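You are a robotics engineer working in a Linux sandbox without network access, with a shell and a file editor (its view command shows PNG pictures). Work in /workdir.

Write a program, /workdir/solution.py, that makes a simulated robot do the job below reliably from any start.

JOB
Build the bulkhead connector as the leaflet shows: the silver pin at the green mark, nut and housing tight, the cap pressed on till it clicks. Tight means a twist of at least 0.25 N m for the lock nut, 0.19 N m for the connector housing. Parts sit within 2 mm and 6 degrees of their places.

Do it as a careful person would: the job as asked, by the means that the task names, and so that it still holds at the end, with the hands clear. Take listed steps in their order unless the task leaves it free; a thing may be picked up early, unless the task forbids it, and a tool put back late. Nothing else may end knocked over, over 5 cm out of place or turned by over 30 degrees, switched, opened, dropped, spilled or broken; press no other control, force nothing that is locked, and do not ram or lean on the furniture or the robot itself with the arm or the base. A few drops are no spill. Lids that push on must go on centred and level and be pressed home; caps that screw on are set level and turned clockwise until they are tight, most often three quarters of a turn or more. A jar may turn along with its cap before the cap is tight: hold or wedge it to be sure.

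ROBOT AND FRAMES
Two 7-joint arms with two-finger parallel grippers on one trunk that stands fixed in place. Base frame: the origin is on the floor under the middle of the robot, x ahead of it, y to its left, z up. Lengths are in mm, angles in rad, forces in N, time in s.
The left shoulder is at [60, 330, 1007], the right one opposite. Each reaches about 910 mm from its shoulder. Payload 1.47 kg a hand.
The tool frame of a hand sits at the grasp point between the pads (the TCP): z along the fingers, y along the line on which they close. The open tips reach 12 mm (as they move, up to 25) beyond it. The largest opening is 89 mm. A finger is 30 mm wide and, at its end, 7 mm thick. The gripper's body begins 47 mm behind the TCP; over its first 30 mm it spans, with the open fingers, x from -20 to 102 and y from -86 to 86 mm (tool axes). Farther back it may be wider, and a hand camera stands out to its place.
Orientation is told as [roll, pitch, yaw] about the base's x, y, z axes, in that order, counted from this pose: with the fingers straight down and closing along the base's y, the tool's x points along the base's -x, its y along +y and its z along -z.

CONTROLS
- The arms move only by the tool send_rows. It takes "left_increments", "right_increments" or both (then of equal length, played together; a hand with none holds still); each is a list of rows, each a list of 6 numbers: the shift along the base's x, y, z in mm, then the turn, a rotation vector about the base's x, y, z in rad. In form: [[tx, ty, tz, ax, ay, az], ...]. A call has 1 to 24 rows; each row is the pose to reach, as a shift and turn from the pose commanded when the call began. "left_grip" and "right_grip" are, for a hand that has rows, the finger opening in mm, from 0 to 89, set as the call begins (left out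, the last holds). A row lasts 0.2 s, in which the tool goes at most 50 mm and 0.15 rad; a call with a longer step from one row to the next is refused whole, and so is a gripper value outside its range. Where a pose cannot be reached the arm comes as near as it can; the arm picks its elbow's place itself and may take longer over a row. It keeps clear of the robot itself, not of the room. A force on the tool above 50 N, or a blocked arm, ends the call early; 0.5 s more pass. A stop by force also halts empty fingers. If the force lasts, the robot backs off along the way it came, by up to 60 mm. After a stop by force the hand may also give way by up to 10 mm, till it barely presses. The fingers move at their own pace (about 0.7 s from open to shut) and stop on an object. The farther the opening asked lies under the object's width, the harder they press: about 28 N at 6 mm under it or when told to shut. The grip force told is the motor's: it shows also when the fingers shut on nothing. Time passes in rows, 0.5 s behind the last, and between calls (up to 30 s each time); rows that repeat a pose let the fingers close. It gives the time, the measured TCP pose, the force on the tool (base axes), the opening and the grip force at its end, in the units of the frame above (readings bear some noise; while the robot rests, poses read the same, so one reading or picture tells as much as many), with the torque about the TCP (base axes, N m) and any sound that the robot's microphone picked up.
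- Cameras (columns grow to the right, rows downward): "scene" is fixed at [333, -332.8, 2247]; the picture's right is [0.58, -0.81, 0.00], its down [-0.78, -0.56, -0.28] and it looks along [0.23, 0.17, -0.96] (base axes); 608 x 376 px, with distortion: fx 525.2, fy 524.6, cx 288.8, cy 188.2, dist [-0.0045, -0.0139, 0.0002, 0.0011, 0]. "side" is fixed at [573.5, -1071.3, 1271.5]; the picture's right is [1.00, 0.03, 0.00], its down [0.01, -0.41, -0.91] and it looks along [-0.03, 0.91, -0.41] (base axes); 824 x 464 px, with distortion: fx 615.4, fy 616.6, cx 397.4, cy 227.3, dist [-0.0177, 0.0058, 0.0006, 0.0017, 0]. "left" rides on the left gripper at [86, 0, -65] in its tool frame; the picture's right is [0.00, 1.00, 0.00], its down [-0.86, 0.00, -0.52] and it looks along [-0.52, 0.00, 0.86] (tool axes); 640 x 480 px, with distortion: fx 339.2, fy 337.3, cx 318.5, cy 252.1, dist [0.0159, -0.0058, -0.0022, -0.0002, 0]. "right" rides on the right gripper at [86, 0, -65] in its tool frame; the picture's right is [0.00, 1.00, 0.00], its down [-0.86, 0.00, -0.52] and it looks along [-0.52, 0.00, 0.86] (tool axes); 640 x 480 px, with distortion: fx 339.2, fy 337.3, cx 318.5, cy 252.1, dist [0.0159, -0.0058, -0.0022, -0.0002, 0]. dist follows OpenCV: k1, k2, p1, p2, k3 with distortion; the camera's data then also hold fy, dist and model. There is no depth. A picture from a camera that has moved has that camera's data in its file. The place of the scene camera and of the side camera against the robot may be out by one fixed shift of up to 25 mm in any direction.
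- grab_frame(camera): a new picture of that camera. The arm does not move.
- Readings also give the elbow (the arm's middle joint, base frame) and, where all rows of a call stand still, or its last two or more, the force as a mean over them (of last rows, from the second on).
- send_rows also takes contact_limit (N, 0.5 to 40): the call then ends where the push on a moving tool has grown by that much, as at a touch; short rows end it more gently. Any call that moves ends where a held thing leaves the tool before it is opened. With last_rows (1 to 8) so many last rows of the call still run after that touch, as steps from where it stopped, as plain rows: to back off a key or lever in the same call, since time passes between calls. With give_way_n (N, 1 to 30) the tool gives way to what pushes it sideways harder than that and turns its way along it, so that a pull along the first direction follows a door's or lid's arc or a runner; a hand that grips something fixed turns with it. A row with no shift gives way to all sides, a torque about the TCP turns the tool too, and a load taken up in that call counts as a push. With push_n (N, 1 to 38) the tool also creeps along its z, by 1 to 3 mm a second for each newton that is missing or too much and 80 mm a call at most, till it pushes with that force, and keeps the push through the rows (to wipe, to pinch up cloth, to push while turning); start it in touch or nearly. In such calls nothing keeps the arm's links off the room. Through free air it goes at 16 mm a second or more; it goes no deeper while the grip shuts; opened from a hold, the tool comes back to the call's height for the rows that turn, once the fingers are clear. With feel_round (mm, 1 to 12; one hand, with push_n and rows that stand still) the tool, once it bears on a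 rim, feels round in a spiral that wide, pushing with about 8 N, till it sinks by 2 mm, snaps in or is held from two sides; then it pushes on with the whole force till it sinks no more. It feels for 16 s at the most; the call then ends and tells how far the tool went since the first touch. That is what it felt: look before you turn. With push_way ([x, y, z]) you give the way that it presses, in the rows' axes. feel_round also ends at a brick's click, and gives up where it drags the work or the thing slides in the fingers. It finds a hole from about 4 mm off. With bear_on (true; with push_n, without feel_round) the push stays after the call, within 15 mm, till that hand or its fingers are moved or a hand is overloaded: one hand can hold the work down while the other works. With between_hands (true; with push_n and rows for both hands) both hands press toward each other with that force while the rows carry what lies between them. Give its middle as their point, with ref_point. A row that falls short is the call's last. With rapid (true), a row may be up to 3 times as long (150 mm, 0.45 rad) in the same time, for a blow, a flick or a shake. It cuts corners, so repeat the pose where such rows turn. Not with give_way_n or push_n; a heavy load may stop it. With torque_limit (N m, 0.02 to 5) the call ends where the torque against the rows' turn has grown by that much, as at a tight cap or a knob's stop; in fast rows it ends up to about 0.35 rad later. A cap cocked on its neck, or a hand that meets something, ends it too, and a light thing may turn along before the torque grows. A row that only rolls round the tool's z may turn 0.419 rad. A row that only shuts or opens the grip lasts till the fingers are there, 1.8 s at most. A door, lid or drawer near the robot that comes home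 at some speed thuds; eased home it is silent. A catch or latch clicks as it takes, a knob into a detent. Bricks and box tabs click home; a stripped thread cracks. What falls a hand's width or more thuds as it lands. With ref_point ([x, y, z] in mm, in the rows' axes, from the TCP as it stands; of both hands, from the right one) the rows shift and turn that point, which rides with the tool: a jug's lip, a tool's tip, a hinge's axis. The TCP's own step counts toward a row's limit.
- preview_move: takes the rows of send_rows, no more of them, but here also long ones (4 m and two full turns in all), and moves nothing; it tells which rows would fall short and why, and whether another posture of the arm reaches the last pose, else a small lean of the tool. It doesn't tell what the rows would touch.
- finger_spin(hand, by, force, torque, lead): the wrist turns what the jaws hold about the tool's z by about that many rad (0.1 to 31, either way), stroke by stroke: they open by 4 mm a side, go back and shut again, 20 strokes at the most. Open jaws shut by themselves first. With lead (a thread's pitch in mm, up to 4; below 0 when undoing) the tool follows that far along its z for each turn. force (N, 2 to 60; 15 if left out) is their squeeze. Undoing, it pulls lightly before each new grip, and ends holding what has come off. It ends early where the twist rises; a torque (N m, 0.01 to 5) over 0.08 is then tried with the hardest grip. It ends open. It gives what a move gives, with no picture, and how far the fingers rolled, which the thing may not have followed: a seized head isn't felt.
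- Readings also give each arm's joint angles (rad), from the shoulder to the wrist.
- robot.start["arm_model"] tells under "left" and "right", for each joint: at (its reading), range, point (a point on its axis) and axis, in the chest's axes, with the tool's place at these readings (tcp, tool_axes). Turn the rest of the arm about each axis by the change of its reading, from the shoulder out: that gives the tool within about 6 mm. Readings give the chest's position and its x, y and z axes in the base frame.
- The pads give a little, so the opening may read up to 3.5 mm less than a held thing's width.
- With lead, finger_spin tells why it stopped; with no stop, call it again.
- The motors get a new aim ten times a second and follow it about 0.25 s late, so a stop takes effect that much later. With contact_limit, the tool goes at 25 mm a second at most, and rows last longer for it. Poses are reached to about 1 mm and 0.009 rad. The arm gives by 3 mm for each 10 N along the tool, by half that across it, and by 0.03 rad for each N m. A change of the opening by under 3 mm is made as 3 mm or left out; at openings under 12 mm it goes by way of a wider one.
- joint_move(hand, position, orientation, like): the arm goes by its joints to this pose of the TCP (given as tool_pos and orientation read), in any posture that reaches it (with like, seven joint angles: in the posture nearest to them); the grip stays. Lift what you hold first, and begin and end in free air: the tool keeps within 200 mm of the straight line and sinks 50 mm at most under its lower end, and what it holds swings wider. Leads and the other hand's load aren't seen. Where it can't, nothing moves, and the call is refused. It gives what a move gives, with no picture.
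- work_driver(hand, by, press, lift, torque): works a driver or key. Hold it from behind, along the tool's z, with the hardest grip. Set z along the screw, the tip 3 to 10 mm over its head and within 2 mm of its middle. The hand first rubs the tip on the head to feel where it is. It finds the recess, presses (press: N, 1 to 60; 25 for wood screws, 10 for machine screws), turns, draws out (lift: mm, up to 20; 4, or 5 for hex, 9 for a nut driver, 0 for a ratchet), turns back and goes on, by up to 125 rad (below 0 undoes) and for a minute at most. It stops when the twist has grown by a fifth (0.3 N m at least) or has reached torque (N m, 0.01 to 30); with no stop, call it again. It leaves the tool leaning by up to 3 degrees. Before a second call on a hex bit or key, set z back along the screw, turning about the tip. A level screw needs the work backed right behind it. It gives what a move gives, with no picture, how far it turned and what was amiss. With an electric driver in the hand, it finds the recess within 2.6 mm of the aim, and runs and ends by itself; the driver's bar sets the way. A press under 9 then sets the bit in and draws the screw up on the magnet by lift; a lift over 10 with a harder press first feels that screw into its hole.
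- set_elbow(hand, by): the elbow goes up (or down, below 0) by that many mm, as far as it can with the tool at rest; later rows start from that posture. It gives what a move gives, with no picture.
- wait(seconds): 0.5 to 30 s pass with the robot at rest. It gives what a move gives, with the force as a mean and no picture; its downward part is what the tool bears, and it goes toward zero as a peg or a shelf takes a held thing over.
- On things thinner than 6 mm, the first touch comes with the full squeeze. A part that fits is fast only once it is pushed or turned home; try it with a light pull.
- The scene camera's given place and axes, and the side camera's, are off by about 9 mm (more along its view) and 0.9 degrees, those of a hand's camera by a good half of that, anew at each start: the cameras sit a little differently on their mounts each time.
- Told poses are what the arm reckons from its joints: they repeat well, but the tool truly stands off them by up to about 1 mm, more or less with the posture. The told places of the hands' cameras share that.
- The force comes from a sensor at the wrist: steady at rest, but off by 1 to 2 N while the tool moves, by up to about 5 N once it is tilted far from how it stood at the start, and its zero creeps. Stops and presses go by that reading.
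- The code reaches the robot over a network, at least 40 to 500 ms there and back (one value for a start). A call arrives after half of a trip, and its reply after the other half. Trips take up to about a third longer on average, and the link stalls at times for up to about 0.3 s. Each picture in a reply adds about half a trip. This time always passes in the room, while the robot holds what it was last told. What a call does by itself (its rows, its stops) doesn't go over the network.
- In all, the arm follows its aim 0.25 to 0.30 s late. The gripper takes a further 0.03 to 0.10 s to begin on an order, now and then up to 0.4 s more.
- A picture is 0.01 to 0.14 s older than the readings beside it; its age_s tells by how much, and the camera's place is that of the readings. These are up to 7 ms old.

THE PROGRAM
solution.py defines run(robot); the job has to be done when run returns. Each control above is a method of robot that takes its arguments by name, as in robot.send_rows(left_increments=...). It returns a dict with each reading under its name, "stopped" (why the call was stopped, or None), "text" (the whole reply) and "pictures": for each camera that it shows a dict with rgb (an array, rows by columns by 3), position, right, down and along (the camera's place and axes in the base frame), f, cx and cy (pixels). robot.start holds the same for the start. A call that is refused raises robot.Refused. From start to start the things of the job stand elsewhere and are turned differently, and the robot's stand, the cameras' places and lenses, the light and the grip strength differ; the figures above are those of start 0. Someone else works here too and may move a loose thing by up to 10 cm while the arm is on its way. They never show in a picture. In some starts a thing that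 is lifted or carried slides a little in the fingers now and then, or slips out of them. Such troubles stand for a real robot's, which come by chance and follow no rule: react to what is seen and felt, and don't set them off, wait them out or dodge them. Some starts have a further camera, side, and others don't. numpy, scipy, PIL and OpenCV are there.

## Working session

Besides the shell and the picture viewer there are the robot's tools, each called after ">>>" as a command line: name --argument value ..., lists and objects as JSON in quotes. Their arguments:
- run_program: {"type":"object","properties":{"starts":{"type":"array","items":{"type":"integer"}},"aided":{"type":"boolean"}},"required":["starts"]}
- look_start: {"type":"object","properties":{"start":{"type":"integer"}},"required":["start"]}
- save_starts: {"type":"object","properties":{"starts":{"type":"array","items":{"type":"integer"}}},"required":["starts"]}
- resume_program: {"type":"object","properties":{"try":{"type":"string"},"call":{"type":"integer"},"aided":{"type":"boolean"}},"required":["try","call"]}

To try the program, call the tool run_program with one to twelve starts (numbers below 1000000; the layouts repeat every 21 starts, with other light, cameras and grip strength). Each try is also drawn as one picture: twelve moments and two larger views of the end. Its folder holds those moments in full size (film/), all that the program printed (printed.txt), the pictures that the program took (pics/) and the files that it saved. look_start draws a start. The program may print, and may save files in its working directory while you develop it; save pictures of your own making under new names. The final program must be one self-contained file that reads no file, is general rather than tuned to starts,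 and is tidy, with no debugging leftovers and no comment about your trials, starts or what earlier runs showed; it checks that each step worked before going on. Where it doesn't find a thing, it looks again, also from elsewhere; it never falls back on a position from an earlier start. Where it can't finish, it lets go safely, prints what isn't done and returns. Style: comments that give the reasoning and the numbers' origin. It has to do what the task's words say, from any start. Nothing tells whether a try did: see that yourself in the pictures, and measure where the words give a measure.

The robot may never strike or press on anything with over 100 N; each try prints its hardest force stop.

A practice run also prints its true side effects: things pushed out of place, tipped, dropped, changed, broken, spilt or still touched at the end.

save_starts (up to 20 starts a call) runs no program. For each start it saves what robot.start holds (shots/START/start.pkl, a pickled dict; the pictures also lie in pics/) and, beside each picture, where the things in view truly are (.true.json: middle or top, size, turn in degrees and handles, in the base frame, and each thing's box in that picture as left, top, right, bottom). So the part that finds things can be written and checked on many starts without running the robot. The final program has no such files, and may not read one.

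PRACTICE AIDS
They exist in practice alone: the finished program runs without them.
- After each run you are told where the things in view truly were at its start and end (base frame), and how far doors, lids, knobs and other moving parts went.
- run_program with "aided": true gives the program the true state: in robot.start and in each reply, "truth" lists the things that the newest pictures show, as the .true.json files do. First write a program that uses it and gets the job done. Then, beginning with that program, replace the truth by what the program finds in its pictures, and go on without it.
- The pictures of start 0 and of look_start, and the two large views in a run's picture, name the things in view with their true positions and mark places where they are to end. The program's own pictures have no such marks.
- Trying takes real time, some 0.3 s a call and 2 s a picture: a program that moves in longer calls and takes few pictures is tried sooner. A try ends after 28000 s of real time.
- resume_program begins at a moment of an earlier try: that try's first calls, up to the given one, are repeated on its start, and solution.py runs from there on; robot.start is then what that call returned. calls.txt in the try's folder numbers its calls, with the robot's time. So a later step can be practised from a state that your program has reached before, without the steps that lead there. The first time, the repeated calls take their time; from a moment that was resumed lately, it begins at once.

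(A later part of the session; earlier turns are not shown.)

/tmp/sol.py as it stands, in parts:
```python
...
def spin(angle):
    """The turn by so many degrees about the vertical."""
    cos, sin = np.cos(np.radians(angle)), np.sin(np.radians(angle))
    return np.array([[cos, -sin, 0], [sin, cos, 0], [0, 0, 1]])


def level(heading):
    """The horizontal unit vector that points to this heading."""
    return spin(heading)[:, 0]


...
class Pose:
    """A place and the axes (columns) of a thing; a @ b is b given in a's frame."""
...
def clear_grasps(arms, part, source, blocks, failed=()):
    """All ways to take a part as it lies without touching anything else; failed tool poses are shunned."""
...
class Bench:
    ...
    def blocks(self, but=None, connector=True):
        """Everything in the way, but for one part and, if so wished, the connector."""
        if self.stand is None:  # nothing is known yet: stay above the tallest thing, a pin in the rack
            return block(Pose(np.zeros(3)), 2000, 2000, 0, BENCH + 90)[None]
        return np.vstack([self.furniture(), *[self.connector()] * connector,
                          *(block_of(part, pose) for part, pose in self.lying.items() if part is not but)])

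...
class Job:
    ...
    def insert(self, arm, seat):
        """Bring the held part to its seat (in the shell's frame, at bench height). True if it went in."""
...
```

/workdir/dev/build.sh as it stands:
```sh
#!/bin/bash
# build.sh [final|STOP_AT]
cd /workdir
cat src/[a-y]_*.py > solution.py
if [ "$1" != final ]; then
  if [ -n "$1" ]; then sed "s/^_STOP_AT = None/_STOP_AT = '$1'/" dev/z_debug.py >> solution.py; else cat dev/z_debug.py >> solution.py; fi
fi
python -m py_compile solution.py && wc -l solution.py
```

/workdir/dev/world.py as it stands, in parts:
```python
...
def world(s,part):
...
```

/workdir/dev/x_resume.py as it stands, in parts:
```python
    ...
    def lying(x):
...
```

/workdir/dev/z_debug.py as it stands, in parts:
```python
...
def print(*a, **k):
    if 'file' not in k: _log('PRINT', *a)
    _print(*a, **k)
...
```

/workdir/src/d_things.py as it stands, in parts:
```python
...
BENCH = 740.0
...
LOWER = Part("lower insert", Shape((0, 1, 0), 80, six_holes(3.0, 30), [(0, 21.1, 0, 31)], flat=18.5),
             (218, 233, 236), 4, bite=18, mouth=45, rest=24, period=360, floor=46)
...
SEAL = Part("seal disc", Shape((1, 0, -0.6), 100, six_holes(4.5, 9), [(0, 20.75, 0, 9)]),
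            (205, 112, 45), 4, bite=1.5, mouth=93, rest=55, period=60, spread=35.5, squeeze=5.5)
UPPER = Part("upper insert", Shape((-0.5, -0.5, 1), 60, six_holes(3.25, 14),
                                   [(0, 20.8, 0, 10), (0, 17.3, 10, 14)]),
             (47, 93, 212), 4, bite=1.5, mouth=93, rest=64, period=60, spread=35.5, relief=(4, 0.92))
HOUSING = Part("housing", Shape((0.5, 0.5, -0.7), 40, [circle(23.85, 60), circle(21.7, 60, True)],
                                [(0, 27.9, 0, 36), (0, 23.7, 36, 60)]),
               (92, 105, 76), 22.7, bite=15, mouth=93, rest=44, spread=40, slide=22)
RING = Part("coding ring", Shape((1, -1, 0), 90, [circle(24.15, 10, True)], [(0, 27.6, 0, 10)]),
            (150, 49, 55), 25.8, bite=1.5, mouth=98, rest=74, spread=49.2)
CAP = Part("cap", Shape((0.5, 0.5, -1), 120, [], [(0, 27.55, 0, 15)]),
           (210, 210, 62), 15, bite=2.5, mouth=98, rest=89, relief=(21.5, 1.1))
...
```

```bash
cd /workdir; cat src/d_things.py | sed -n 1,125p; cat > dev/ex64.py <<'EOF'
import sys; sys.path.insert(0,'/workdir/dev')
from world import *
for p in (LOWER,SEAL,UPPER,HOUSING,RING,CAP):
    job,seat=world(20,p); b=job.bench; b.lying={}
    for d in range(860,930,4):
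        pose=Pose(np.r_[b.arms[0].shoulder[:2],BENCH]+d*level(-18),spin(70)); b.lying[p]=pose
        g=clear_grasps(b.arms,p,pose,b.blocks(but=p))
        if not g: break
        last=g[0]
    print(p.name,d-4,'lean',np.degrees(np.arcsin((last.source@last.hold).axes[2,0])).round())
EOF
python dev/ex64.py
```

```text
# ---------------------------------------------------------------------------------------------
# The things of the job. Sizes and colours were measured in close pictures, heights by touch.
# A thing's frame has its origin in the middle of its underside.
# ---------------------------------------------------------------------------------------------

BENCH = 740.0
BENCH_X, BENCH_Y = (480, 1020), (-660, 620)  # the part of the bench that is searched
PITCH_CIRCLE = 12.4  # radius on which the six pins stand
KEY = -90.0  # heading of the green mark in the fixture's frame when the two key flats meet
THREAD = 2.0  # pitch of the barrel's thread

# The fixture's frame has x pointing away from the barrel's key flat, which faces the robot.
PLATE = Shape((0, 0, 1), 80, [rectangle(44, 44, 23.6), rectangle(32.35, 32.35, 23.6, inward=True)])
FLANGE = Shape((0, 1, 0), 50, [circle(2.0, 24, True, corner[:2])
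                               for corner in lattice([-25.8, 25.8], [-25.8, 25.8], [0])])
SLOTS = lattice([-20, 20], [-36, 0, 36], [4])  # where the pins' feet stand in the rack
RACK_TOP = 29.0
RACK = Shape((1, 0, -0.3), 50,
             [rectangle(38, 54, RACK_TOP)] + [circle(3.7, RACK_TOP, True, slot[:2]) for slot in SLOTS])


def six_holes(radius, height):
    return [circle(radius, height, True, PITCH_CIRCLE * level(a)[:2]) for a in range(0, 360, 60)]


@dataclass(eq=False)
class Part:
    """A loose part. Heights are those of its underside above the bench."""
    name: str
    shape: Shape
    paint: tuple  # colour of its top face
    face: float  # a radius at which the top face shows that colour all round
    bite: float  # how far above its underside the fingers' lowest corner grips it
    mouth: float  # height at which it meets what it goes onto or into
    rest: float  # height at which it then comes to rest
    start: float = 0.0  # height at which it lies ready
    period: float = 0.0  # it fits again when turned by this much; 0 if the turn does not matter
    floor: float = 0.0  # the fingers must stay above this height while they set it in
    spread: float = 0.0  # opening at which the fingertips can press on it, clear of what stands out above it
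    pinch: float = 0.0  # thickness of its wall or shaft, if it is held by that
    squeeze: float = 7.0  # how far under its width the fingers are told to shut; 6 gives full force
    slide: float = 0.0  # how far it can slide down between the pads and still be held
    relief: tuple = ()  # (radius, ratio): seen from below, its rim is over so much brighter than that circle

    @property
    def radius(self):
        return max(tube[1] for tube in self.shape.tubes)

    @property
    def height(self):
        return max(tube[3] for tube in self.shape.tubes)

    @property
    def width(self):
        return self.pinch or 2 * self.radius

    def cloud(self):
        """Points all over its outside."""
        return np.vstack([circle(outer, z)[::3, :3] for _, outer, low, high in self.shape.tubes
                          for z in span(low, high, 15)])

    def skin(self):
        """Points close together on its outer wall."""
        return np.vstack([circle(outer, z)[:, :3] for _, outer, low, high in self.shape.tubes
                          for z in span(low + 0.5, high - 0.5, 2.5)])

    def middle(self, pose):
        return pose.apply(self.height / 2 * UP)

    def bottom(self, pose):
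        return pose.apply(self.cloud)[:, 2].min()

    def top(self, pose):
        return pose.apply(self.cloud)[:, 2].max()

    def resting(self, spot, axes):
        """The pose with these axes in which it just touches the mat, its middle over a spot."""
        pose = Pose(spot - self.height / 2 * axes[:, 2], axes)
        return pose.shifted((BENCH - self.bottom(pose)) * UP)

    def upended(self, pose):
        return pose @ Pose(self.height * UP, np.diag([1.0, -1.0, -1.0]))


def pin_shape(length):
    """The flat end of a pin and the cone on its collar mirror the ceiling light."""
    return Shape((0.5, 0.5, 0), 90, [circle(1.7, length)],
                 [(0, 2.75, 0, 47), (0, 4.3, 47, 49), (0, 2.75, 49, length - 1)])


GASKET = Part("gasket", Shape((-0.5, -0.5, 0), 60, [], [(25, 29.1, 0, 4)]),
              (29, 34, 40), 27, bite=0.3, mouth=45, rest=24, start=14, floor=45.5, spread=54.2, pinch=4)
NUT = Part("lock nut", Shape((1, 0, -0.3), 35, [circle(25.3, 9, True)], [(0, 28.6, 0, 9)]),
           (108, 121, 138), 27, bite=1.5, mouth=45, rest=36, spread=51.2)
LOWER = Part("lower insert", Shape((0, 1, 0), 80, six_holes(3.0, 30), [(0, 21.1, 0, 31)], flat=18.5),
             (218, 233, 236), 4, bite=18, mouth=45, rest=24, period=360, floor=46)
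EARTH = Part("silver pin", pin_shape(86),
             (150, 160, 180), 0, bite=55, mouth=55, rest=7, floor=95, pinch=5.5, slide=22)
GOLD = [replace(EARTH, name="gold pin", shape=pin_shape(83), paint=(115, 92, 38)) for _ in range(5)]
SEAL = Part("seal disc", Shape((1, 0, -0.6), 100, six_holes(4.5, 9), [(0, 20.75, 0, 9)]),
            (205, 112, 45), 4, bite=1.5, mouth=93, rest=55, period=60, spread=35.5, squeeze=5.5)
UPPER = Part("upper insert", Shape((-0.5, -0.5, 1), 60, six_holes(3.25, 14),
                                   [(0, 20.8, 0, 10), (0, 17.3, 10, 14)]),
             (47, 93, 212), 4, bite=1.5, mouth=93, rest=64, period=60, spread=35.5, relief=(4, 0.92))
HOUSING = Part("housing", Shape((0.5, 0.5, -0.7), 40, [circle(23.85, 60), circle(21.7, 60, True)],
                                [(0, 27.9, 0, 36), (0, 23.7, 36, 60)]),
               (92, 105, 76), 22.7, bite=15, mouth=93, rest=44, spread=40, slide=22)
RING = Part("coding ring", Shape((1, -1, 0), 90, [circle(24.15, 10, True)], [(0, 27.6, 0, 10)]),
            (150, 49, 55), 25.8, bite=1.5, mouth=98, rest=74, spread=49.2)
CAP = Part("cap", Shape((0.5, 0.5, -1), 120, [], [(0, 27.55, 0, 15)]),
           (210, 210, 62), 15, bite=2.5, mouth=98, rest=89, relief=(21.5, 1.1))
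PINS = (EARTH, *GOLD)
LOOSE = (GASKET, NUT, LOWER, SEAL, UPPER, HOUSING, RING, CAP)
WHITE_PLATE = (195, 203, 215)
GREY_RACK = (165, 175, 182)
GREENNESS = (-0.5, 1, -0.5)
lower insert 880 lean 57.0
seal disc 876 lean 57.0
upper insert 880 lean 57.0
housing 888 lean 57.0
coding ring 876 lean 57.0
cap 876 lean 57.0
```

```bash
cd /workdir; awk 'length>120{print FILENAME": "FNR}' src/*.py; dev/build.sh final; python -m pyflakes solution.py 2>&1 | head
```

```text
1983 solution.py
python3.13: No module named pyflakes
```

>>> run_program --starts '[212,213,214,215,216,217,218,219,220,221,222,223]'

```text
start 212: the program ran to its end; ended at 994 s after 392 calls; force stops 0; side effects: none; picture: runs/081_start212/film.png
truly, at the start (base frame, mm): flange gasket middle [665.0, 170.0, 756.0], turned -90.0 degrees; lower insert middle [661.0, 269.0, 755.0], turned -149.0 degrees; earth pin middle [685.0, -185.0, 787.0], turned -90.0 degrees; contact pin middle [685.0, -221.0, 785.0], turned -90.0 degrees; contact pin middle [645.0, -149.0, 785.0], turned -90.0 degrees; contact pin middle [645.0, -185.0, 785.0], turned -90.0 degrees; contact pin middle [645.0, -221.0, 785.0], turned -90.0 degrees; contact pin middle [685.0, -149.0, 785.0], turned -90.0 degrees; seal disc middle [747.0, 210.0, 744.0], turned 74.0 degrees; upper insert middle [579.0, 253.0, 747.0], turned -136.0 degrees; coding ring middle [798.0, -296.0, 745.0], turned 86.0 degrees; lock nut middle [552.0, 137.0, 745.0], turned 102.0 degrees; connector housing middle [780.0, -156.0, 770.0], turned 58.0 degrees; dust cap middle [569.0, -272.0, 747.0], turned 55.0 degrees; connector shell middle [665.0, 0.0, 763.0], turned -90.0 degrees
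truly, at the end (base frame, mm): flange gasket middle [665.0, 0.0, 766.0], turned -90.0 degrees; lower insert middle [666.0, 0.0, 779.0], turned -90.0 degrees; earth pin middle [665.0, -13.0, 790.0], turned -84.0 degrees; contact pin middle [676.0, 6.0, 788.0], turned -60.0 degrees; contact pin middle [654.0, -6.0, 788.0], turned -58.0 degrees; contact pin middle [666.0, 12.0, 788.0], turned -94.0 degrees; contact pin middle [676.0, -6.0, 788.0], turned -63.0 degrees; contact pin middle [654.0, 6.0, 788.0], turned -50.0 degrees; seal disc middle [665.0, 0.0, 800.0], turned 30.0 degrees; upper insert middle [665.0, 0.0, 811.0], turned 148.0 degrees; coding ring middle [666.0, 0.0, 819.0], turned 109.0 degrees; lock nut middle [665.0, 0.0, 772.0], turned 77.0 degrees; connector housing middle [665.0, 0.0, 808.0], turned 79.0 degrees; dust cap middle [665.0, 0.0, 835.0], turned 28.0 degrees

start 213: the program ran to its end; ended at 945 s after 397 calls; force stops 0; side effects: none; picture: runs/081_start213/film.png
truly, at the start (base frame, mm): flange gasket middle [665.0, 170.0, 756.0], turned -90.0 degrees; lower insert middle [718.0, 298.0, 755.0], turned 21.0 degrees; earth pin middle [685.0, -185.0, 787.0], turned -90.0 degrees; contact pin middle [685.0, -221.0, 785.0], turned -90.0 degrees; contact pin middle [645.0, -149.0, 785.0], turned -90.0 degrees; contact pin middle [645.0, -185.0, 785.0], turned -90.0 degrees; contact pin middle [645.0, -221.0, 785.0], turned -90.0 degrees; contact pin middle [685.0, -149.0, 785.0], turned -90.0 degrees; seal disc middle [564.0, 43.0, 744.0], turned 153.0 degrees; upper insert middle [707.0, 96.0, 747.0], turned -152.0 degrees; coding ring middle [799.0, -182.0, 745.0], turned -84.0 degrees; lock nut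 middle [562.0, 253.0, 745.0], turned -35.0 degrees; connector housing middle [807.0, 20.0, 770.0], turned -111.0 degrees; dust cap middle [694.0, -354.0, 747.0], turned -5.0 degrees; connector shell middle [665.0, 0.0, 763.0], turned -90.0 degrees
truly, at the end (base frame, mm): flange gasket middle [666.0, 0.0, 766.0], turned -89.0 degrees; lower insert middle [666.0, 1.0, 779.0], turned -91.0 degrees; earth pin middle [664.0, -12.0, 790.0], turned -89.0 degrees; contact pin middle [675.0, 7.0, 788.0], turned -60.0 degrees; contact pin middle [654.0, -6.0, 788.0], turned -59.0 degrees; contact pin middle [665.0, 13.0, 788.0], turned -92.0 degrees; contact pin middle [675.0, -6.0, 788.0], turned -63.0 degrees; contact pin middle [654.0, 7.0, 788.0], turned -44.0 degrees; seal disc middle [665.0, 1.0, 800.0], turned 150.0 degrees; upper insert middle [665.0, 1.0, 811.0], turned -90.0 degrees; coding ring middle [665.0, 0.0, 819.0], turned -62.0 degrees; lock nut middle [665.0, 0.0, 772.0], turned -17.0 degrees; connector housing middle [665.0, 0.0, 808.0], turned -66.0 degrees; dust cap middle [665.0, 1.0, 836.0], turned 48.0 degrees
the coding ring slipped out of the fingers; looking again

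start 214: the program ran to its end; ended at 934 s after 411 calls; force stops 0; side effects: none; picture: runs/081_start214/film.png
truly, at the start (base frame, mm): flange gasket middle [660.0, 171.0, 756.0], turned -89.0 degrees; lower insert middle [773.0, 36.0, 755.0], turned 72.0 degrees; earth pin middle [685.0, -185.0, 787.0], turned -90.0 degrees; contact pin middle [685.0, -221.0, 785.0], turned -90.0 degrees; contact pin middle [645.0, -149.0, 785.0], turned -90.0 degrees; contact pin middle [645.0, -185.0, 785.0], turned -90.0 degrees; contact pin middle [645.0, -221.0, 785.0], turned -90.0 degrees; contact pin middle [685.0, -149.0, 785.0], turned -90.0 degrees; seal disc middle [593.0, 364.0, 744.0], turned -142.0 degrees; upper insert middle [770.0, 236.0, 747.0], turned 140.0 degrees; coding ring middle [565.0, -120.0, 745.0], turned 17.0 degrees; lock nut middle [574.0, 174.0, 745.0], turned -61.0 degrees; connector housing middle [775.0, -174.0, 770.0], turned 172.0 degrees; dust cap middle [610.0, -408.0, 747.0], turned -126.0 degrees; connector shell middle [665.0, 0.0, 763.0], turned -90.0 degrees
truly, at the end (base frame, mm): flange gasket middle [665.0, 0.0, 766.0], turned -93.0 degrees; lower insert middle [666.0, 1.0, 779.0], turned -90.0 degrees; earth pin middle [664.0, -12.0, 790.0], turned -90.0 degrees; contact pin middle [675.0, 7.0, 788.0], turned -60.0 degrees; contact pin middle [654.0, -6.0, 788.0], turned -60.0 degrees; contact pin middle [664.0, 13.0, 788.0], turned -90.0 degrees; contact pin middle [675.0, -6.0, 788.0], turned -61.0 degrees; contact pin middle [654.0, 7.0, 788.0], turned -43.0 degrees; seal disc middle [665.0, 1.0, 799.0], turned -150.0 degrees; upper insert middle [664.0, 1.0, 811.0], turned 90.0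 degrees; coding ring middle [666.0, 0.0, 819.0], turned 34.0 degrees; lock nut middle [665.0, 0.0, 772.0], turned -75.0 degrees; connector housing middle [665.0, 0.0, 808.0], turned -166.0 degrees; dust cap middle [665.0, 0.0, 836.0], turned -133.0 degrees

start 215: the program ran to its end; ended at 908 s after 391 calls; force stops 0; side effects: none; picture: runs/081_start215/film.png
truly, at the start (base frame, mm): flange gasket middle [665.0, 270.0, 756.0], turned -90.0 degrees; lower insert middle [835.0, 66.0, 755.0], turned 175.0 degrees; earth pin middle [685.0, -85.0, 787.0], turned -90.0 degrees; contact pin middle [685.0, -121.0, 785.0], turned -90.0 degrees; contact pin middle [645.0, -49.0, 785.0], turned -90.0 degrees; contact pin middle [645.0, -85.0, 785.0], turned -90.0 degrees; contact pin middle [645.0, -121.0, 785.0], turned -90.0 degrees; contact pin middle [685.0, -49.0, 785.0], turned -90.0 degrees; seal disc middle [561.0, 158.0, 744.0], turned -150.0 degrees; upper insert middle [766.0, 373.0, 747.0], turned -109.0 degrees; coding ring middle [750.0, 116.0, 745.0], turned 75.0 degrees; lock nut middle [655.0, 402.0, 745.0], turned -131.0 degrees; connector housing middle [779.0, -28.0, 770.0], turned -64.0 degrees; dust cap middle [794.0, -124.0, 747.0], turned 71.0 degrees; connector shell middle [665.0, 100.0, 763.0], turned -90.0 degrees
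truly, at the end (base frame, mm): flange gasket middle [665.0, 100.0, 766.0], turned -83.0 degrees; lower insert middle [666.0, 100.0, 779.0], turned -90.0 degrees; earth pin middle [665.0, 87.0, 790.0], turned -90.0 degrees; contact pin middle [675.0, 94.0, 788.0], turned -47.0 degrees; contact pin middle [654.0, 106.0, 788.0], turned -83.0 degrees; contact pin middle [665.0, 112.0, 788.0], turned -45.0 degrees; contact pin middle [675.0, 106.0, 788.0], turned -76.0 degrees; contact pin middle [654.0, 94.0, 788.0], turned -90.0 degrees; seal disc middle [664.0, 100.0, 800.0], turned -151.0 degrees; upper insert middle [665.0, 100.0, 811.0], turned -151.0 degrees; coding ring middle [665.0, 100.0, 819.0], turned 69.0 degrees; lock nut middle [665.0, 100.0, 772.0], turned -134.0 degrees; connector housing middle [665.0, 100.0, 808.0], turned -46.0 degrees; dust cap middle [665.0, 100.0, 835.0], turned 92.0 degrees; connector shell middle [665.0, 100.0, 763.0], turned -90.0 degrees

start 216: the program ran to its end; ended at 1184 s after 508 calls; force stops 0; side effects: none; picture: runs/081_start216/film.png
truly, at the start (base frame, mm): flange gasket middle [715.0, 220.0, 756.0], turned -90.0 degrees; lower insert middle [605.0, 67.0, 755.0], turned -57.0 degrees; earth pin middle [735.0, -135.0, 787.0], turned -90.0 degrees; contact pin middle [735.0, -171.0, 785.0], turned -90.0 degrees; contact pin middle [695.0, -99.0, 785.0], turned -90.0 degrees; contact pin middle [695.0, -135.0, 785.0], turned -90.0 degrees; contact pin middle [695.0, -171.0, 785.0], turned -90.0 degrees; contact pin middle [735.0, -99.0, 785.0], turned -90.0 degrees; seal disc middle [857.0, 191.0, 744.0], turned -61.0 degrees; upper insert middle [598.0, 183.0, 747.0], turned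 -17.0 degrees; coding ring middle [644.0, -252.0, 745.0], turned 110.0 degrees; lock nut middle [783.0, 325.0, 745.0], turned 39.0 degrees; connector housing middle [870.0, 101.0, 770.0], turned 67.0 degrees; dust cap middle [738.0, -286.0, 747.0], turned -37.0 degrees; connector shell middle [715.0, 50.0, 763.0], turned -90.0 degrees
truly, at the end (base frame, mm): flange gasket middle [715.0, 50.0, 766.0], turned -114.0 degrees; lower insert middle [716.0, 50.0, 779.0], turned -91.0 degrees; earth pin middle [715.0, 38.0, 790.0], turned -90.0 degrees; contact pin middle [726.0, 57.0, 788.0], turned -104.0 degrees; contact pin middle [704.0, 44.0, 788.0], turned -122.0 degrees; contact pin middle [715.0, 63.0, 788.0], turned -60.0 degrees; contact pin middle [725.0, 44.0, 788.0], turned -128.0 degrees; contact pin middle [704.0, 57.0, 788.0], turned -30.0 degrees; seal disc middle [715.0, 51.0, 800.0], turned -31.0 degrees; upper insert middle [715.0, 51.0, 811.0], turned -30.0 degrees; coding ring middle [716.0, 50.0, 819.0], turned 95.0 degrees; lock nut middle [715.0, 50.0, 772.0], turned 14.0 degrees; connector housing middle [715.0, 50.0, 808.0], turned 127.0 degrees; dust cap middle [715.0, 50.0, 836.0], turned -13.0 degrees
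the gold pin slipped out of the fingers; looking again
the gold pin slipped out of the fingers; looking again
the fingers did not close on the gold pin; looking again
the fingers did not close on the gold pin; looking again
the gold pin slipped out of the fingers; looking again

start 217: the program ran to its end; ended at 1051 s after 429 calls; force stops 0; side effects: none; picture: runs/081_start217/film.png
truly, at the start (base frame, mm): flange gasket middle [669.0, 217.0, 756.0], turned -89.0 degrees; lower insert middle [846.0, 380.0, 755.0], turned 130.0 degrees; earth pin middle [685.0, -135.0, 787.0], turned -90.0 degrees; contact pin middle [685.0, -171.0, 785.0], turned -90.0 degrees; contact pin middle [645.0, -99.0, 785.0], turned -90.0 degrees; contact pin middle [645.0, -135.0, 785.0], turned -90.0 degrees; contact pin middle [645.0, -171.0, 785.0], turned -90.0 degrees; contact pin middle [685.0, -99.0, 785.0], turned -90.0 degrees; seal disc middle [565.0, -35.0, 744.0], turned -108.0 degrees; upper insert middle [565.0, 213.0, 747.0], turned -148.0 degrees; coding ring middle [824.0, -22.0, 745.0], turned -54.0 degrees; lock nut middle [762.0, 345.0, 745.0], turned 29.0 degrees; connector housing middle [817.0, -114.0, 770.0], turned -13.0 degrees; dust cap middle [720.0, -250.0, 747.0], turned -100.0 degrees; connector shell middle [665.0, 50.0, 763.0], turned -90.0 degrees
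truly, at the end (base frame, mm): flange gasket middle [664.0, 50.0, 766.0], turned -91.0 degrees; lower insert middle [666.0, 50.0, 779.0], turned -91.0 degrees; earth pin middle [665.0, 38.0, 790.0], turned -82.0 degrees; contact pin middle [675.0, 44.0, 788.0], turned -45.0 degrees; contact pin middle [654.0, 57.0, 788.0], turned -76.0 degrees; contact pin middle [665.0, 63.0, 788.0], turned -45.0 degrees; contact pin middle [676.0, 56.0, 788.0], turned -70.0 degrees; contact pin middle [654.0, 44.0, 788.0], turned -77.0 degrees; seal disc middle [665.0, 50.0, 800.0], turned -91.0 degrees; upper insert middle [665.0, 50.0, 811.0], turned 149.0 degrees; coding ring middle [665.0, 51.0, 819.0], turned 14.0 degrees; lock nut middle [665.0, 50.0, 772.0], turned -7.0 degrees; connector housing middle [665.0, 50.0, 808.0], turned 13.0 degrees; dust cap middle [665.0, 51.0, 836.0], turned -73.0 degrees; harness clip middle [1029.0, -495.0, 752.0], turned -20.0 degrees
the silver pin slipped out of the fingers; looking again

start 218: the program ran to its end; ended at 1151 s after 456 calls; force stops 0; side effects: none; picture: runs/081_start218/film.png
truly, at the start (base frame, mm): flange gasket middle [665.0, 170.0, 756.0], turned -90.0 degrees; lower insert middle [560.0, 345.0, 755.0], turned -98.0 degrees; earth pin middle [685.0, -185.0, 787.0], turned -90.0 degrees; contact pin middle [685.0, -221.0, 785.0], turned -90.0 degrees; contact pin middle [645.0, -149.0, 785.0], turned -90.0 degrees; contact pin middle [645.0, -185.0, 785.0], turned -90.0 degrees; contact pin middle [645.0, -221.0, 785.0], turned -90.0 degrees; contact pin middle [685.0, -149.0, 785.0], turned -90.0 degrees; seal disc middle [564.0, 90.0, 744.0], turned -178.0 degrees;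 upper insert middle [840.0, 25.0, 747.0], turned 83.0 degrees; coding ring middle [577.0, -81.0, 745.0], turned -98.0 degrees; lock nut middle [706.0, 313.0, 745.0], turned -79.0 degrees; connector housing middle [821.0, -57.0, 770.0], turned 112.0 degrees; dust cap middle [668.0, -361.0, 747.0], turned 81.0 degrees; connector shell middle [665.0, 0.0, 763.0], turned -90.0 degrees
truly, at the end (base frame, mm): flange gasket middle [665.0, 0.0, 766.0], turned -91.0 degrees; lower insert middle [666.0, 0.0, 779.0], turned -91.0 degrees; earth pin middle [665.0, -13.0, 790.0], turned -90.0 degrees; contact pin middle [675.0, -7.0, 788.0], turned -28.0 degrees; contact pin middle [654.0, 6.0, 788.0], turned -74.0 degrees; contact pin middle [665.0, 12.0, 788.0], turned -94.0 degrees; contact pin middle [675.0, 6.0, 788.0], turned -93.0 degrees; contact pin middle [654.0, -6.0, 788.0], turned -73.0 degrees; seal disc middle [665.0, 0.0, 800.0], turned 149.0 degrees; upper insert middle [664.0, 0.0, 811.0], turned 149.0 degrees; coding ring middle [665.0, 1.0, 819.0], turned -112.0 degrees; lock nut middle [665.0, 0.0, 772.0], turned -130.0 degrees; connector housing middle [665.0, 0.0, 808.0], turned 172.0 degrees; dust cap middle [665.0, 0.0, 836.0], turned 144.0 degrees
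the lower insert slipped out of the fingers; looking again
the lower insert is not where it was; looking again

start 219: the program ran to its end; ended at 1081 s after 398 calls; force stops 0; side effects: none; picture: runs/081_start219/film.png
truly, at the start (base frame, mm): flange gasket middle [665.0, 120.0, 756.0], turned -90.0 degrees; lower insert middle [547.0, -38.0, 755.0], turned -102.0 degrees; earth pin middle [685.0, -235.0, 787.0], turned -90.0 degrees; contact pin middle [685.0, -271.0, 785.0], turned -90.0 degrees; contact pin middle [645.0, -199.0, 785.0], turned -90.0 degrees; contact pin middle [645.0, -235.0, 785.0], turned -90.0 degrees; contact pin middle [645.0, -271.0, 785.0], turned -90.0 degrees; contact pin middle [685.0, -199.0, 785.0], turned -90.0 degrees; seal disc middle [562.0, 160.0, 744.0], turned -62.0 degrees; upper insert middle [789.0, 218.0, 747.0], turned 157.0 degrees; coding ring middle [556.0, -199.0, 745.0], turned -160.0 degrees; lock nut middle [705.0, 276.0, 745.0], turned 142.0 degrees; connector housing middle [778.0, -33.0, 770.0], turned -164.0 degrees; dust cap middle [762.0, -362.0, 747.0], turned -84.0 degrees; connector shell middle [665.0, -50.0, 763.0], turned -90.0 degrees
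truly, at the end (base frame, mm): flange gasket middle [666.0, -49.0, 766.0], turned -96.0 degrees; lower insert middle [666.0, -50.0, 779.0], turned -90.0 degrees; earth pin middle [665.0, -62.0, 790.0], turned -92.0 degrees; contact pin middle [675.0, -44.0, 788.0], turned -57.0 degrees; contact pin middle [654.0, -56.0, 788.0], turned -60.0 degrees; contact pin middle [665.0, -37.0, 788.0], turned -92.0 degrees; contact pin middle [675.0, -56.0, 788.0], turned -65.0 degrees; contact pin middle [654.0, -43.0, 788.0], turned -47.0 degrees; seal disc middle [665.0, -50.0, 800.0], turned -90.0 degrees; upper insert middle [665.0, -50.0, 811.0], turned 150.0 degrees; coding ring middle [666.0, -50.0, 819.0], turned -148.0 degrees; lock nut middle [665.0, -50.0, 772.0], turned 88.0 degrees; connector housing middle [665.0, -50.0, 808.0], turned 152.0 degrees; dust cap middle [665.0, -50.0, 835.0], turned -54.0 degrees

start 220: the program ran to its end; ended at 903 s after 392 calls; force stops 0; side effects: none; picture: runs/081_start220/film.png
truly, at the start (base frame, mm): flange gasket middle [665.0, 120.0, 756.0], turned -90.0 degrees; lower insert middle [772.0, 41.0, 755.0], turned 40.0 degrees; earth pin middle [685.0, -235.0, 787.0], turned -90.0 degrees; contact pin middle [685.0, -271.0, 785.0], turned -90.0 degrees; contact pin middle [645.0, -199.0, 785.0], turned -90.0 degrees; contact pin middle [645.0, -235.0, 785.0], turned -90.0 degrees; contact pin middle [645.0, -271.0, 785.0], turned -90.0 degrees; contact pin middle [685.0, -199.0, 785.0], turned -90.0 degrees; seal disc middle [799.0, 205.0, 744.0], turned 53.0 degrees; upper insert middle [563.0, 84.0, 747.0], turned -45.0 degrees; coding ring middle [568.0, -164.0, 745.0], turned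 -173.0 degrees; lock nut middle [645.0, 244.0, 745.0], turned -100.0 degrees; connector housing middle [806.0, -201.0, 770.0], turned 169.0 degrees; dust cap middle [717.0, -506.0, 747.0], turned -49.0 degrees; connector shell middle [665.0, -50.0, 763.0], turned -90.0 degrees
truly, at the end (base frame, mm): flange gasket middle [665.0, -49.0, 766.0], turned -98.0 degrees; lower insert middle [667.0, -50.0, 779.0], turned -90.0 degrees; earth pin middle [666.0, -62.0, 790.0], turned -91.0 degrees; contact pin middle [676.0, -43.0, 788.0], turned -60.0 degrees; contact pin middle [655.0, -56.0, 788.0], turned -58.0 degrees; contact pin middle [665.0, -37.0, 788.0], turned -90.0 degrees; contact pin middle [676.0, -56.0, 788.0], turned -60.0 degrees; contact pin middle [655.0, -43.0, 788.0], turned -41.0 degrees; seal disc middle [665.0, -50.0, 800.0], turned 30.0 degrees; upper insert middle [666.0, -50.0, 811.0], turned -89.0 degrees; coding ring middle [665.0, -49.0, 819.0], turned -162.0 degrees; lock nut middle [665.0, -50.0, 772.0], turned -165.0 degrees; connector housing middle [665.0, -50.0, 808.0], turned -164.0 degrees; dust cap middle [665.0, -50.0, 835.0], turned -9.0 degrees

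start 221: the program ran to its end; ended at 986 s after 401 calls; force stops 0; side effects: none; picture: runs/081_start221/film.png
truly, at the start (base frame, mm): flange gasket middle [662.0, 172.0, 756.0], turned -93.0 degrees; lower insert middle [798.0, 46.0, 755.0], turned -55.0 degrees; earth pin middle [685.0, -185.0, 787.0], turned -90.0 degrees; contact pin middle [685.0, -221.0, 785.0], turned -90.0 degrees; contact pin middle [645.0, -149.0, 785.0], turned -90.0 degrees; contact pin middle [645.0, -185.0, 785.0], turned -90.0 degrees; contact pin middle [645.0, -221.0, 785.0], turned -90.0 degrees; contact pin middle [685.0, -149.0, 785.0], turned -90.0 degrees; seal disc middle [547.0, 270.0, 744.0], turned 108.0 degrees; upper insert middle [666.0, 289.0, 747.0], turned -172.0 degrees; coding ring middle [822.0, -159.0, 745.0], turned -105.0 degrees; lock nut middle [566.0, 157.0, 745.0], turned 64.0 degrees; connector housing middle [786.0, -56.0, 770.0], turned 146.0 degrees; dust cap middle [735.0, -319.0, 747.0], turned -122.0 degrees; connector shell middle [665.0, 0.0, 763.0], turned -90.0 degrees
truly, at the end (base frame, mm): flange gasket middle [665.0, 0.0, 766.0], turned -91.0 degrees; lower insert middle [667.0, 0.0, 779.0], turned -90.0 degrees; earth pin middle [665.0, -12.0, 790.0], turned -94.0 degrees; contact pin middle [676.0, -6.0, 788.0], turned -29.0 degrees; contact pin middle [654.0, 6.0, 788.0], turned -76.0 degrees; contact pin middle [665.0, 12.0, 788.0], turned -90.0 degrees; contact pin middle [676.0, 6.0, 788.0], turned -90.0 degrees; contact pin middle [654.0, -6.0, 788.0], turned -71.0 degrees; seal disc middle [665.0, 0.0, 800.0], turned 30.0 degrees; upper insert middle [666.0, 0.0, 811.0], turned -150.0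 degrees; coding ring middle [665.0, 0.0, 819.0], turned -92.0 degrees; lock nut middle [665.0, 0.0, 772.0], turned 38.0 degrees; connector housing middle [665.0, 0.0, 808.0], turned -166.0 degrees; dust cap middle [665.0, 0.0, 835.0], turned -99.0 degrees

start 222: the program ran to its end; ended at 1009 s after 404 calls; force stops 0; side effects: none; picture: runs/081_start222/film.png
truly, at the start (base frame, mm): flange gasket middle [665.0, 170.0, 756.0], turned -90.0 degrees; lower insert middle [813.0, -228.0, 755.0], turned 54.0 degrees; earth pin middle [685.0, -185.0, 787.0], turned -90.0 degrees; contact pin middle [685.0, -221.0, 785.0], turned -90.0 degrees; contact pin middle [645.0, -149.0, 785.0], turned -90.0 degrees; contact pin middle [645.0, -185.0, 785.0], turned -90.0 degrees; contact pin middle [645.0, -221.0, 785.0], turned -90.0 degrees; contact pin middle [685.0, -149.0, 785.0], turned -90.0 degrees; seal disc middle [555.0, -52.0, 744.0], turned 155.0 degrees; upper insert middle [544.0, 123.0, 747.0], turned 76.0 degrees; coding ring middle [901.0, -323.0, 745.0], turned 43.0 degrees; lock nut middle [721.0, 285.0, 745.0], turned -73.0 degrees; connector housing middle [785.0, -65.0, 770.0], turned 95.0 degrees; dust cap middle [649.0, -303.0, 747.0], turned -103.0 degrees; connector shell middle [665.0, 0.0, 763.0], turned -90.0 degrees
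truly, at the end (base frame, mm): flange gasket middle [665.0, 1.0, 766.0], turned -90.0 degrees; lower insert middle [666.0, 1.0, 779.0], turned -90.0 degrees; earth pin middle [665.0, -12.0, 790.0], turned -89.0 degrees; contact pin middle [676.0, -6.0, 788.0], turned -27.0 degrees; contact pin middle [654.0, 7.0, 788.0], turned -76.0 degrees; contact pin middle [665.0, 13.0, 788.0], turned -93.0 degrees; contact pin middle [676.0, 7.0, 788.0], turned -91.0 degrees; contact pin middle [654.0, -6.0, 788.0], turned -77.0 degrees; seal disc middle [665.0, 1.0, 800.0], turned 150.0 degrees; upper insert middle [665.0, 0.0, 811.0], turned 90.0 degrees; coding ring middle [665.0, 0.0, 819.0], turned 106.0 degrees; lock nut middle [665.0, 0.0, 772.0], turned -104.0 degrees; connector housing middle [665.0, 0.0, 808.0], turned 156.0 degrees; dust cap middle [665.0, 0.0, 835.0], turned -109.0 degrees

start 223: the program ran to its end; ended at 945 s after 395 calls; force stops 0; side effects: none; picture: runs/081_start223/film.png
truly, at the start (base frame, mm): flange gasket middle [665.0, 120.0, 756.0], turned -90.0 degrees; lower insert middle [574.0, -208.0, 755.0], turned -1.0 degrees; earth pin middle [685.0, -235.0, 787.0], turned -90.0 degrees; contact pin middle [685.0, -271.0, 785.0], turned -90.0 degrees; contact pin middle [645.0, -199.0, 785.0], turned -90.0 degrees; contact pin middle [645.0, -235.0, 785.0], turned -90.0 degrees; contact pin middle [645.0, -271.0, 785.0], turned -90.0 degrees; contact pin middle [685.0, -199.0, 785.0], turned -90.0 degrees; seal disc middle [559.0, 171.0, 744.0], turned -79.0 degrees; upper insert middle [749.0, 37.0, 747.0], turned -140.0 degrees; coding ring middle [568.0, -322.0, 745.0], turned 90.0 degrees; lock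 nut middle [559.0, 50.0, 745.0], turned 175.0 degrees; connector housing middle [792.0, -122.0, 770.0], turned -119.0 degrees; dust cap middle [702.0, -409.0, 747.0], turned -138.0 degrees; connector shell middle [665.0, -50.0, 763.0], turned -90.0 degrees
truly, at the end (base frame, mm): flange gasket middle [665.0, -50.0, 766.0], turned -101.0 degrees; lower insert middle [666.0, -50.0, 779.0], turned -92.0 degrees; earth pin middle [665.0, -62.0, 790.0], turned -92.0 degrees; contact pin middle [675.0, -57.0, 788.0], turned -28.0 degrees; contact pin middle [654.0, -43.0, 788.0], turned -35.0 degrees; contact pin middle [665.0, -38.0, 788.0], turned -94.0 degrees; contact pin middle [676.0, -44.0, 788.0], turned -92.0 degrees; contact pin middle [654.0, -56.0, 788.0], turned -79.0 degrees; seal disc middle [665.0, -50.0, 800.0], turned -94.0 degrees; upper insert middle [665.0, -50.0, 811.0], turned -153.0 degrees; coding ring middle [665.0, -50.0, 819.0], turned 160.0 degrees; lock nut middle [665.0, -50.0, 772.0], turned 178.0 degrees; connector housing middle [665.0, -50.0, 808.0], turned -101.0 degrees; dust cap middle [665.0, -49.0, 836.0], turned -89.0 degrees
```

```bash
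cd /workdir; cp -r src old/src_081; cp solution.py old/solution_081.py; ls runs/081_start216; cat runs/081_start216/printed.txt
```

```text
calls.txt
film
film.png
pics
printed.txt
solution.py
the gold pin slipped out of the fingers; looking again
the gold pin slipped out of the fingers; looking again
the fingers did not close on the gold pin; looking again
the fingers did not close on the gold pin; looking again
the gold pin slipped out of the fingers; looking again
```

View /workdir/runs/081_start216/film.png

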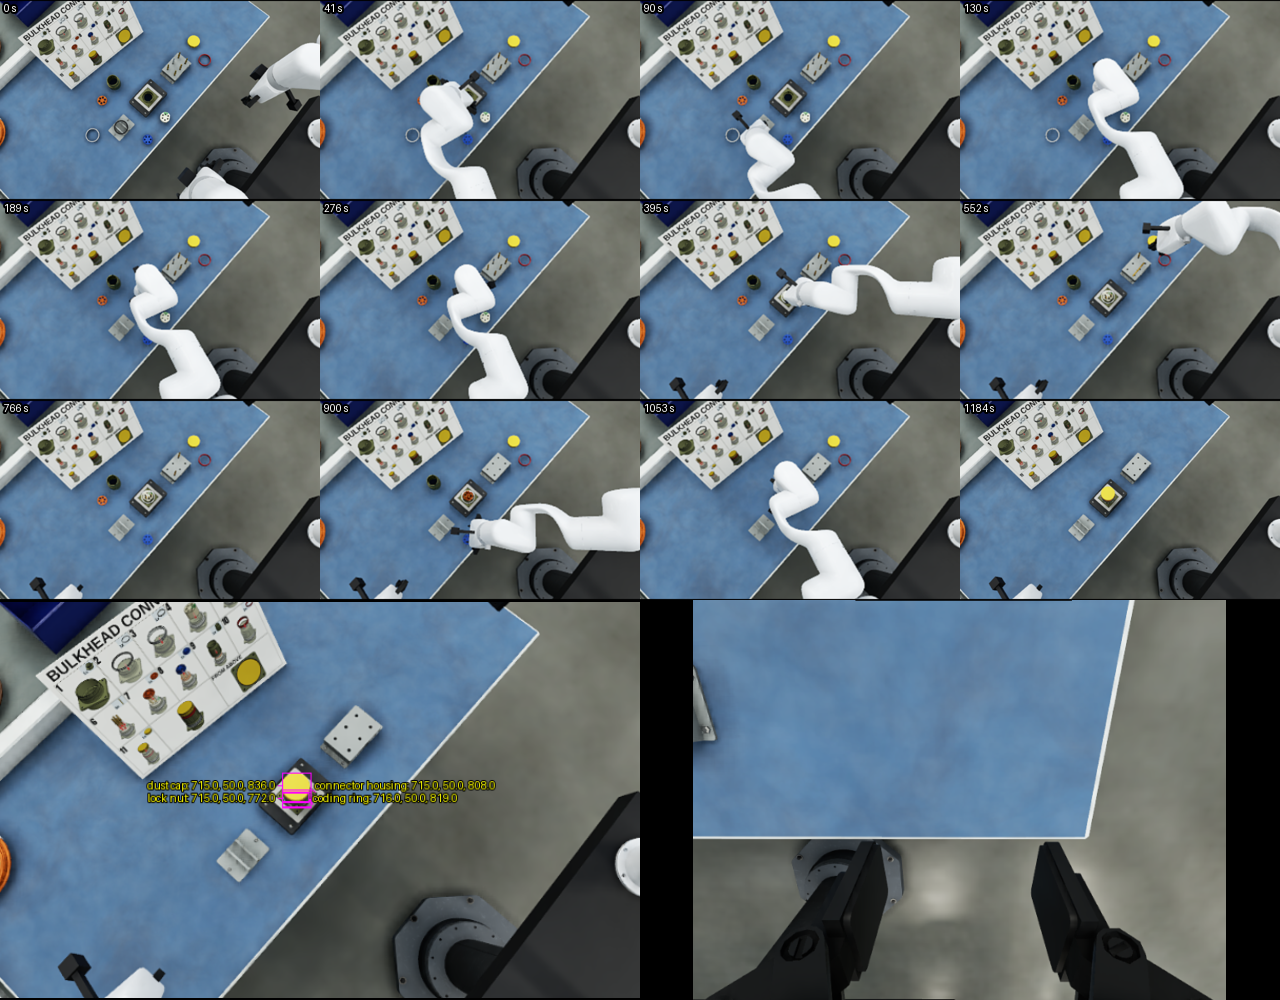

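```bash
cd /workdir; dev/build.sh
```

```text
2090 solution.py
```

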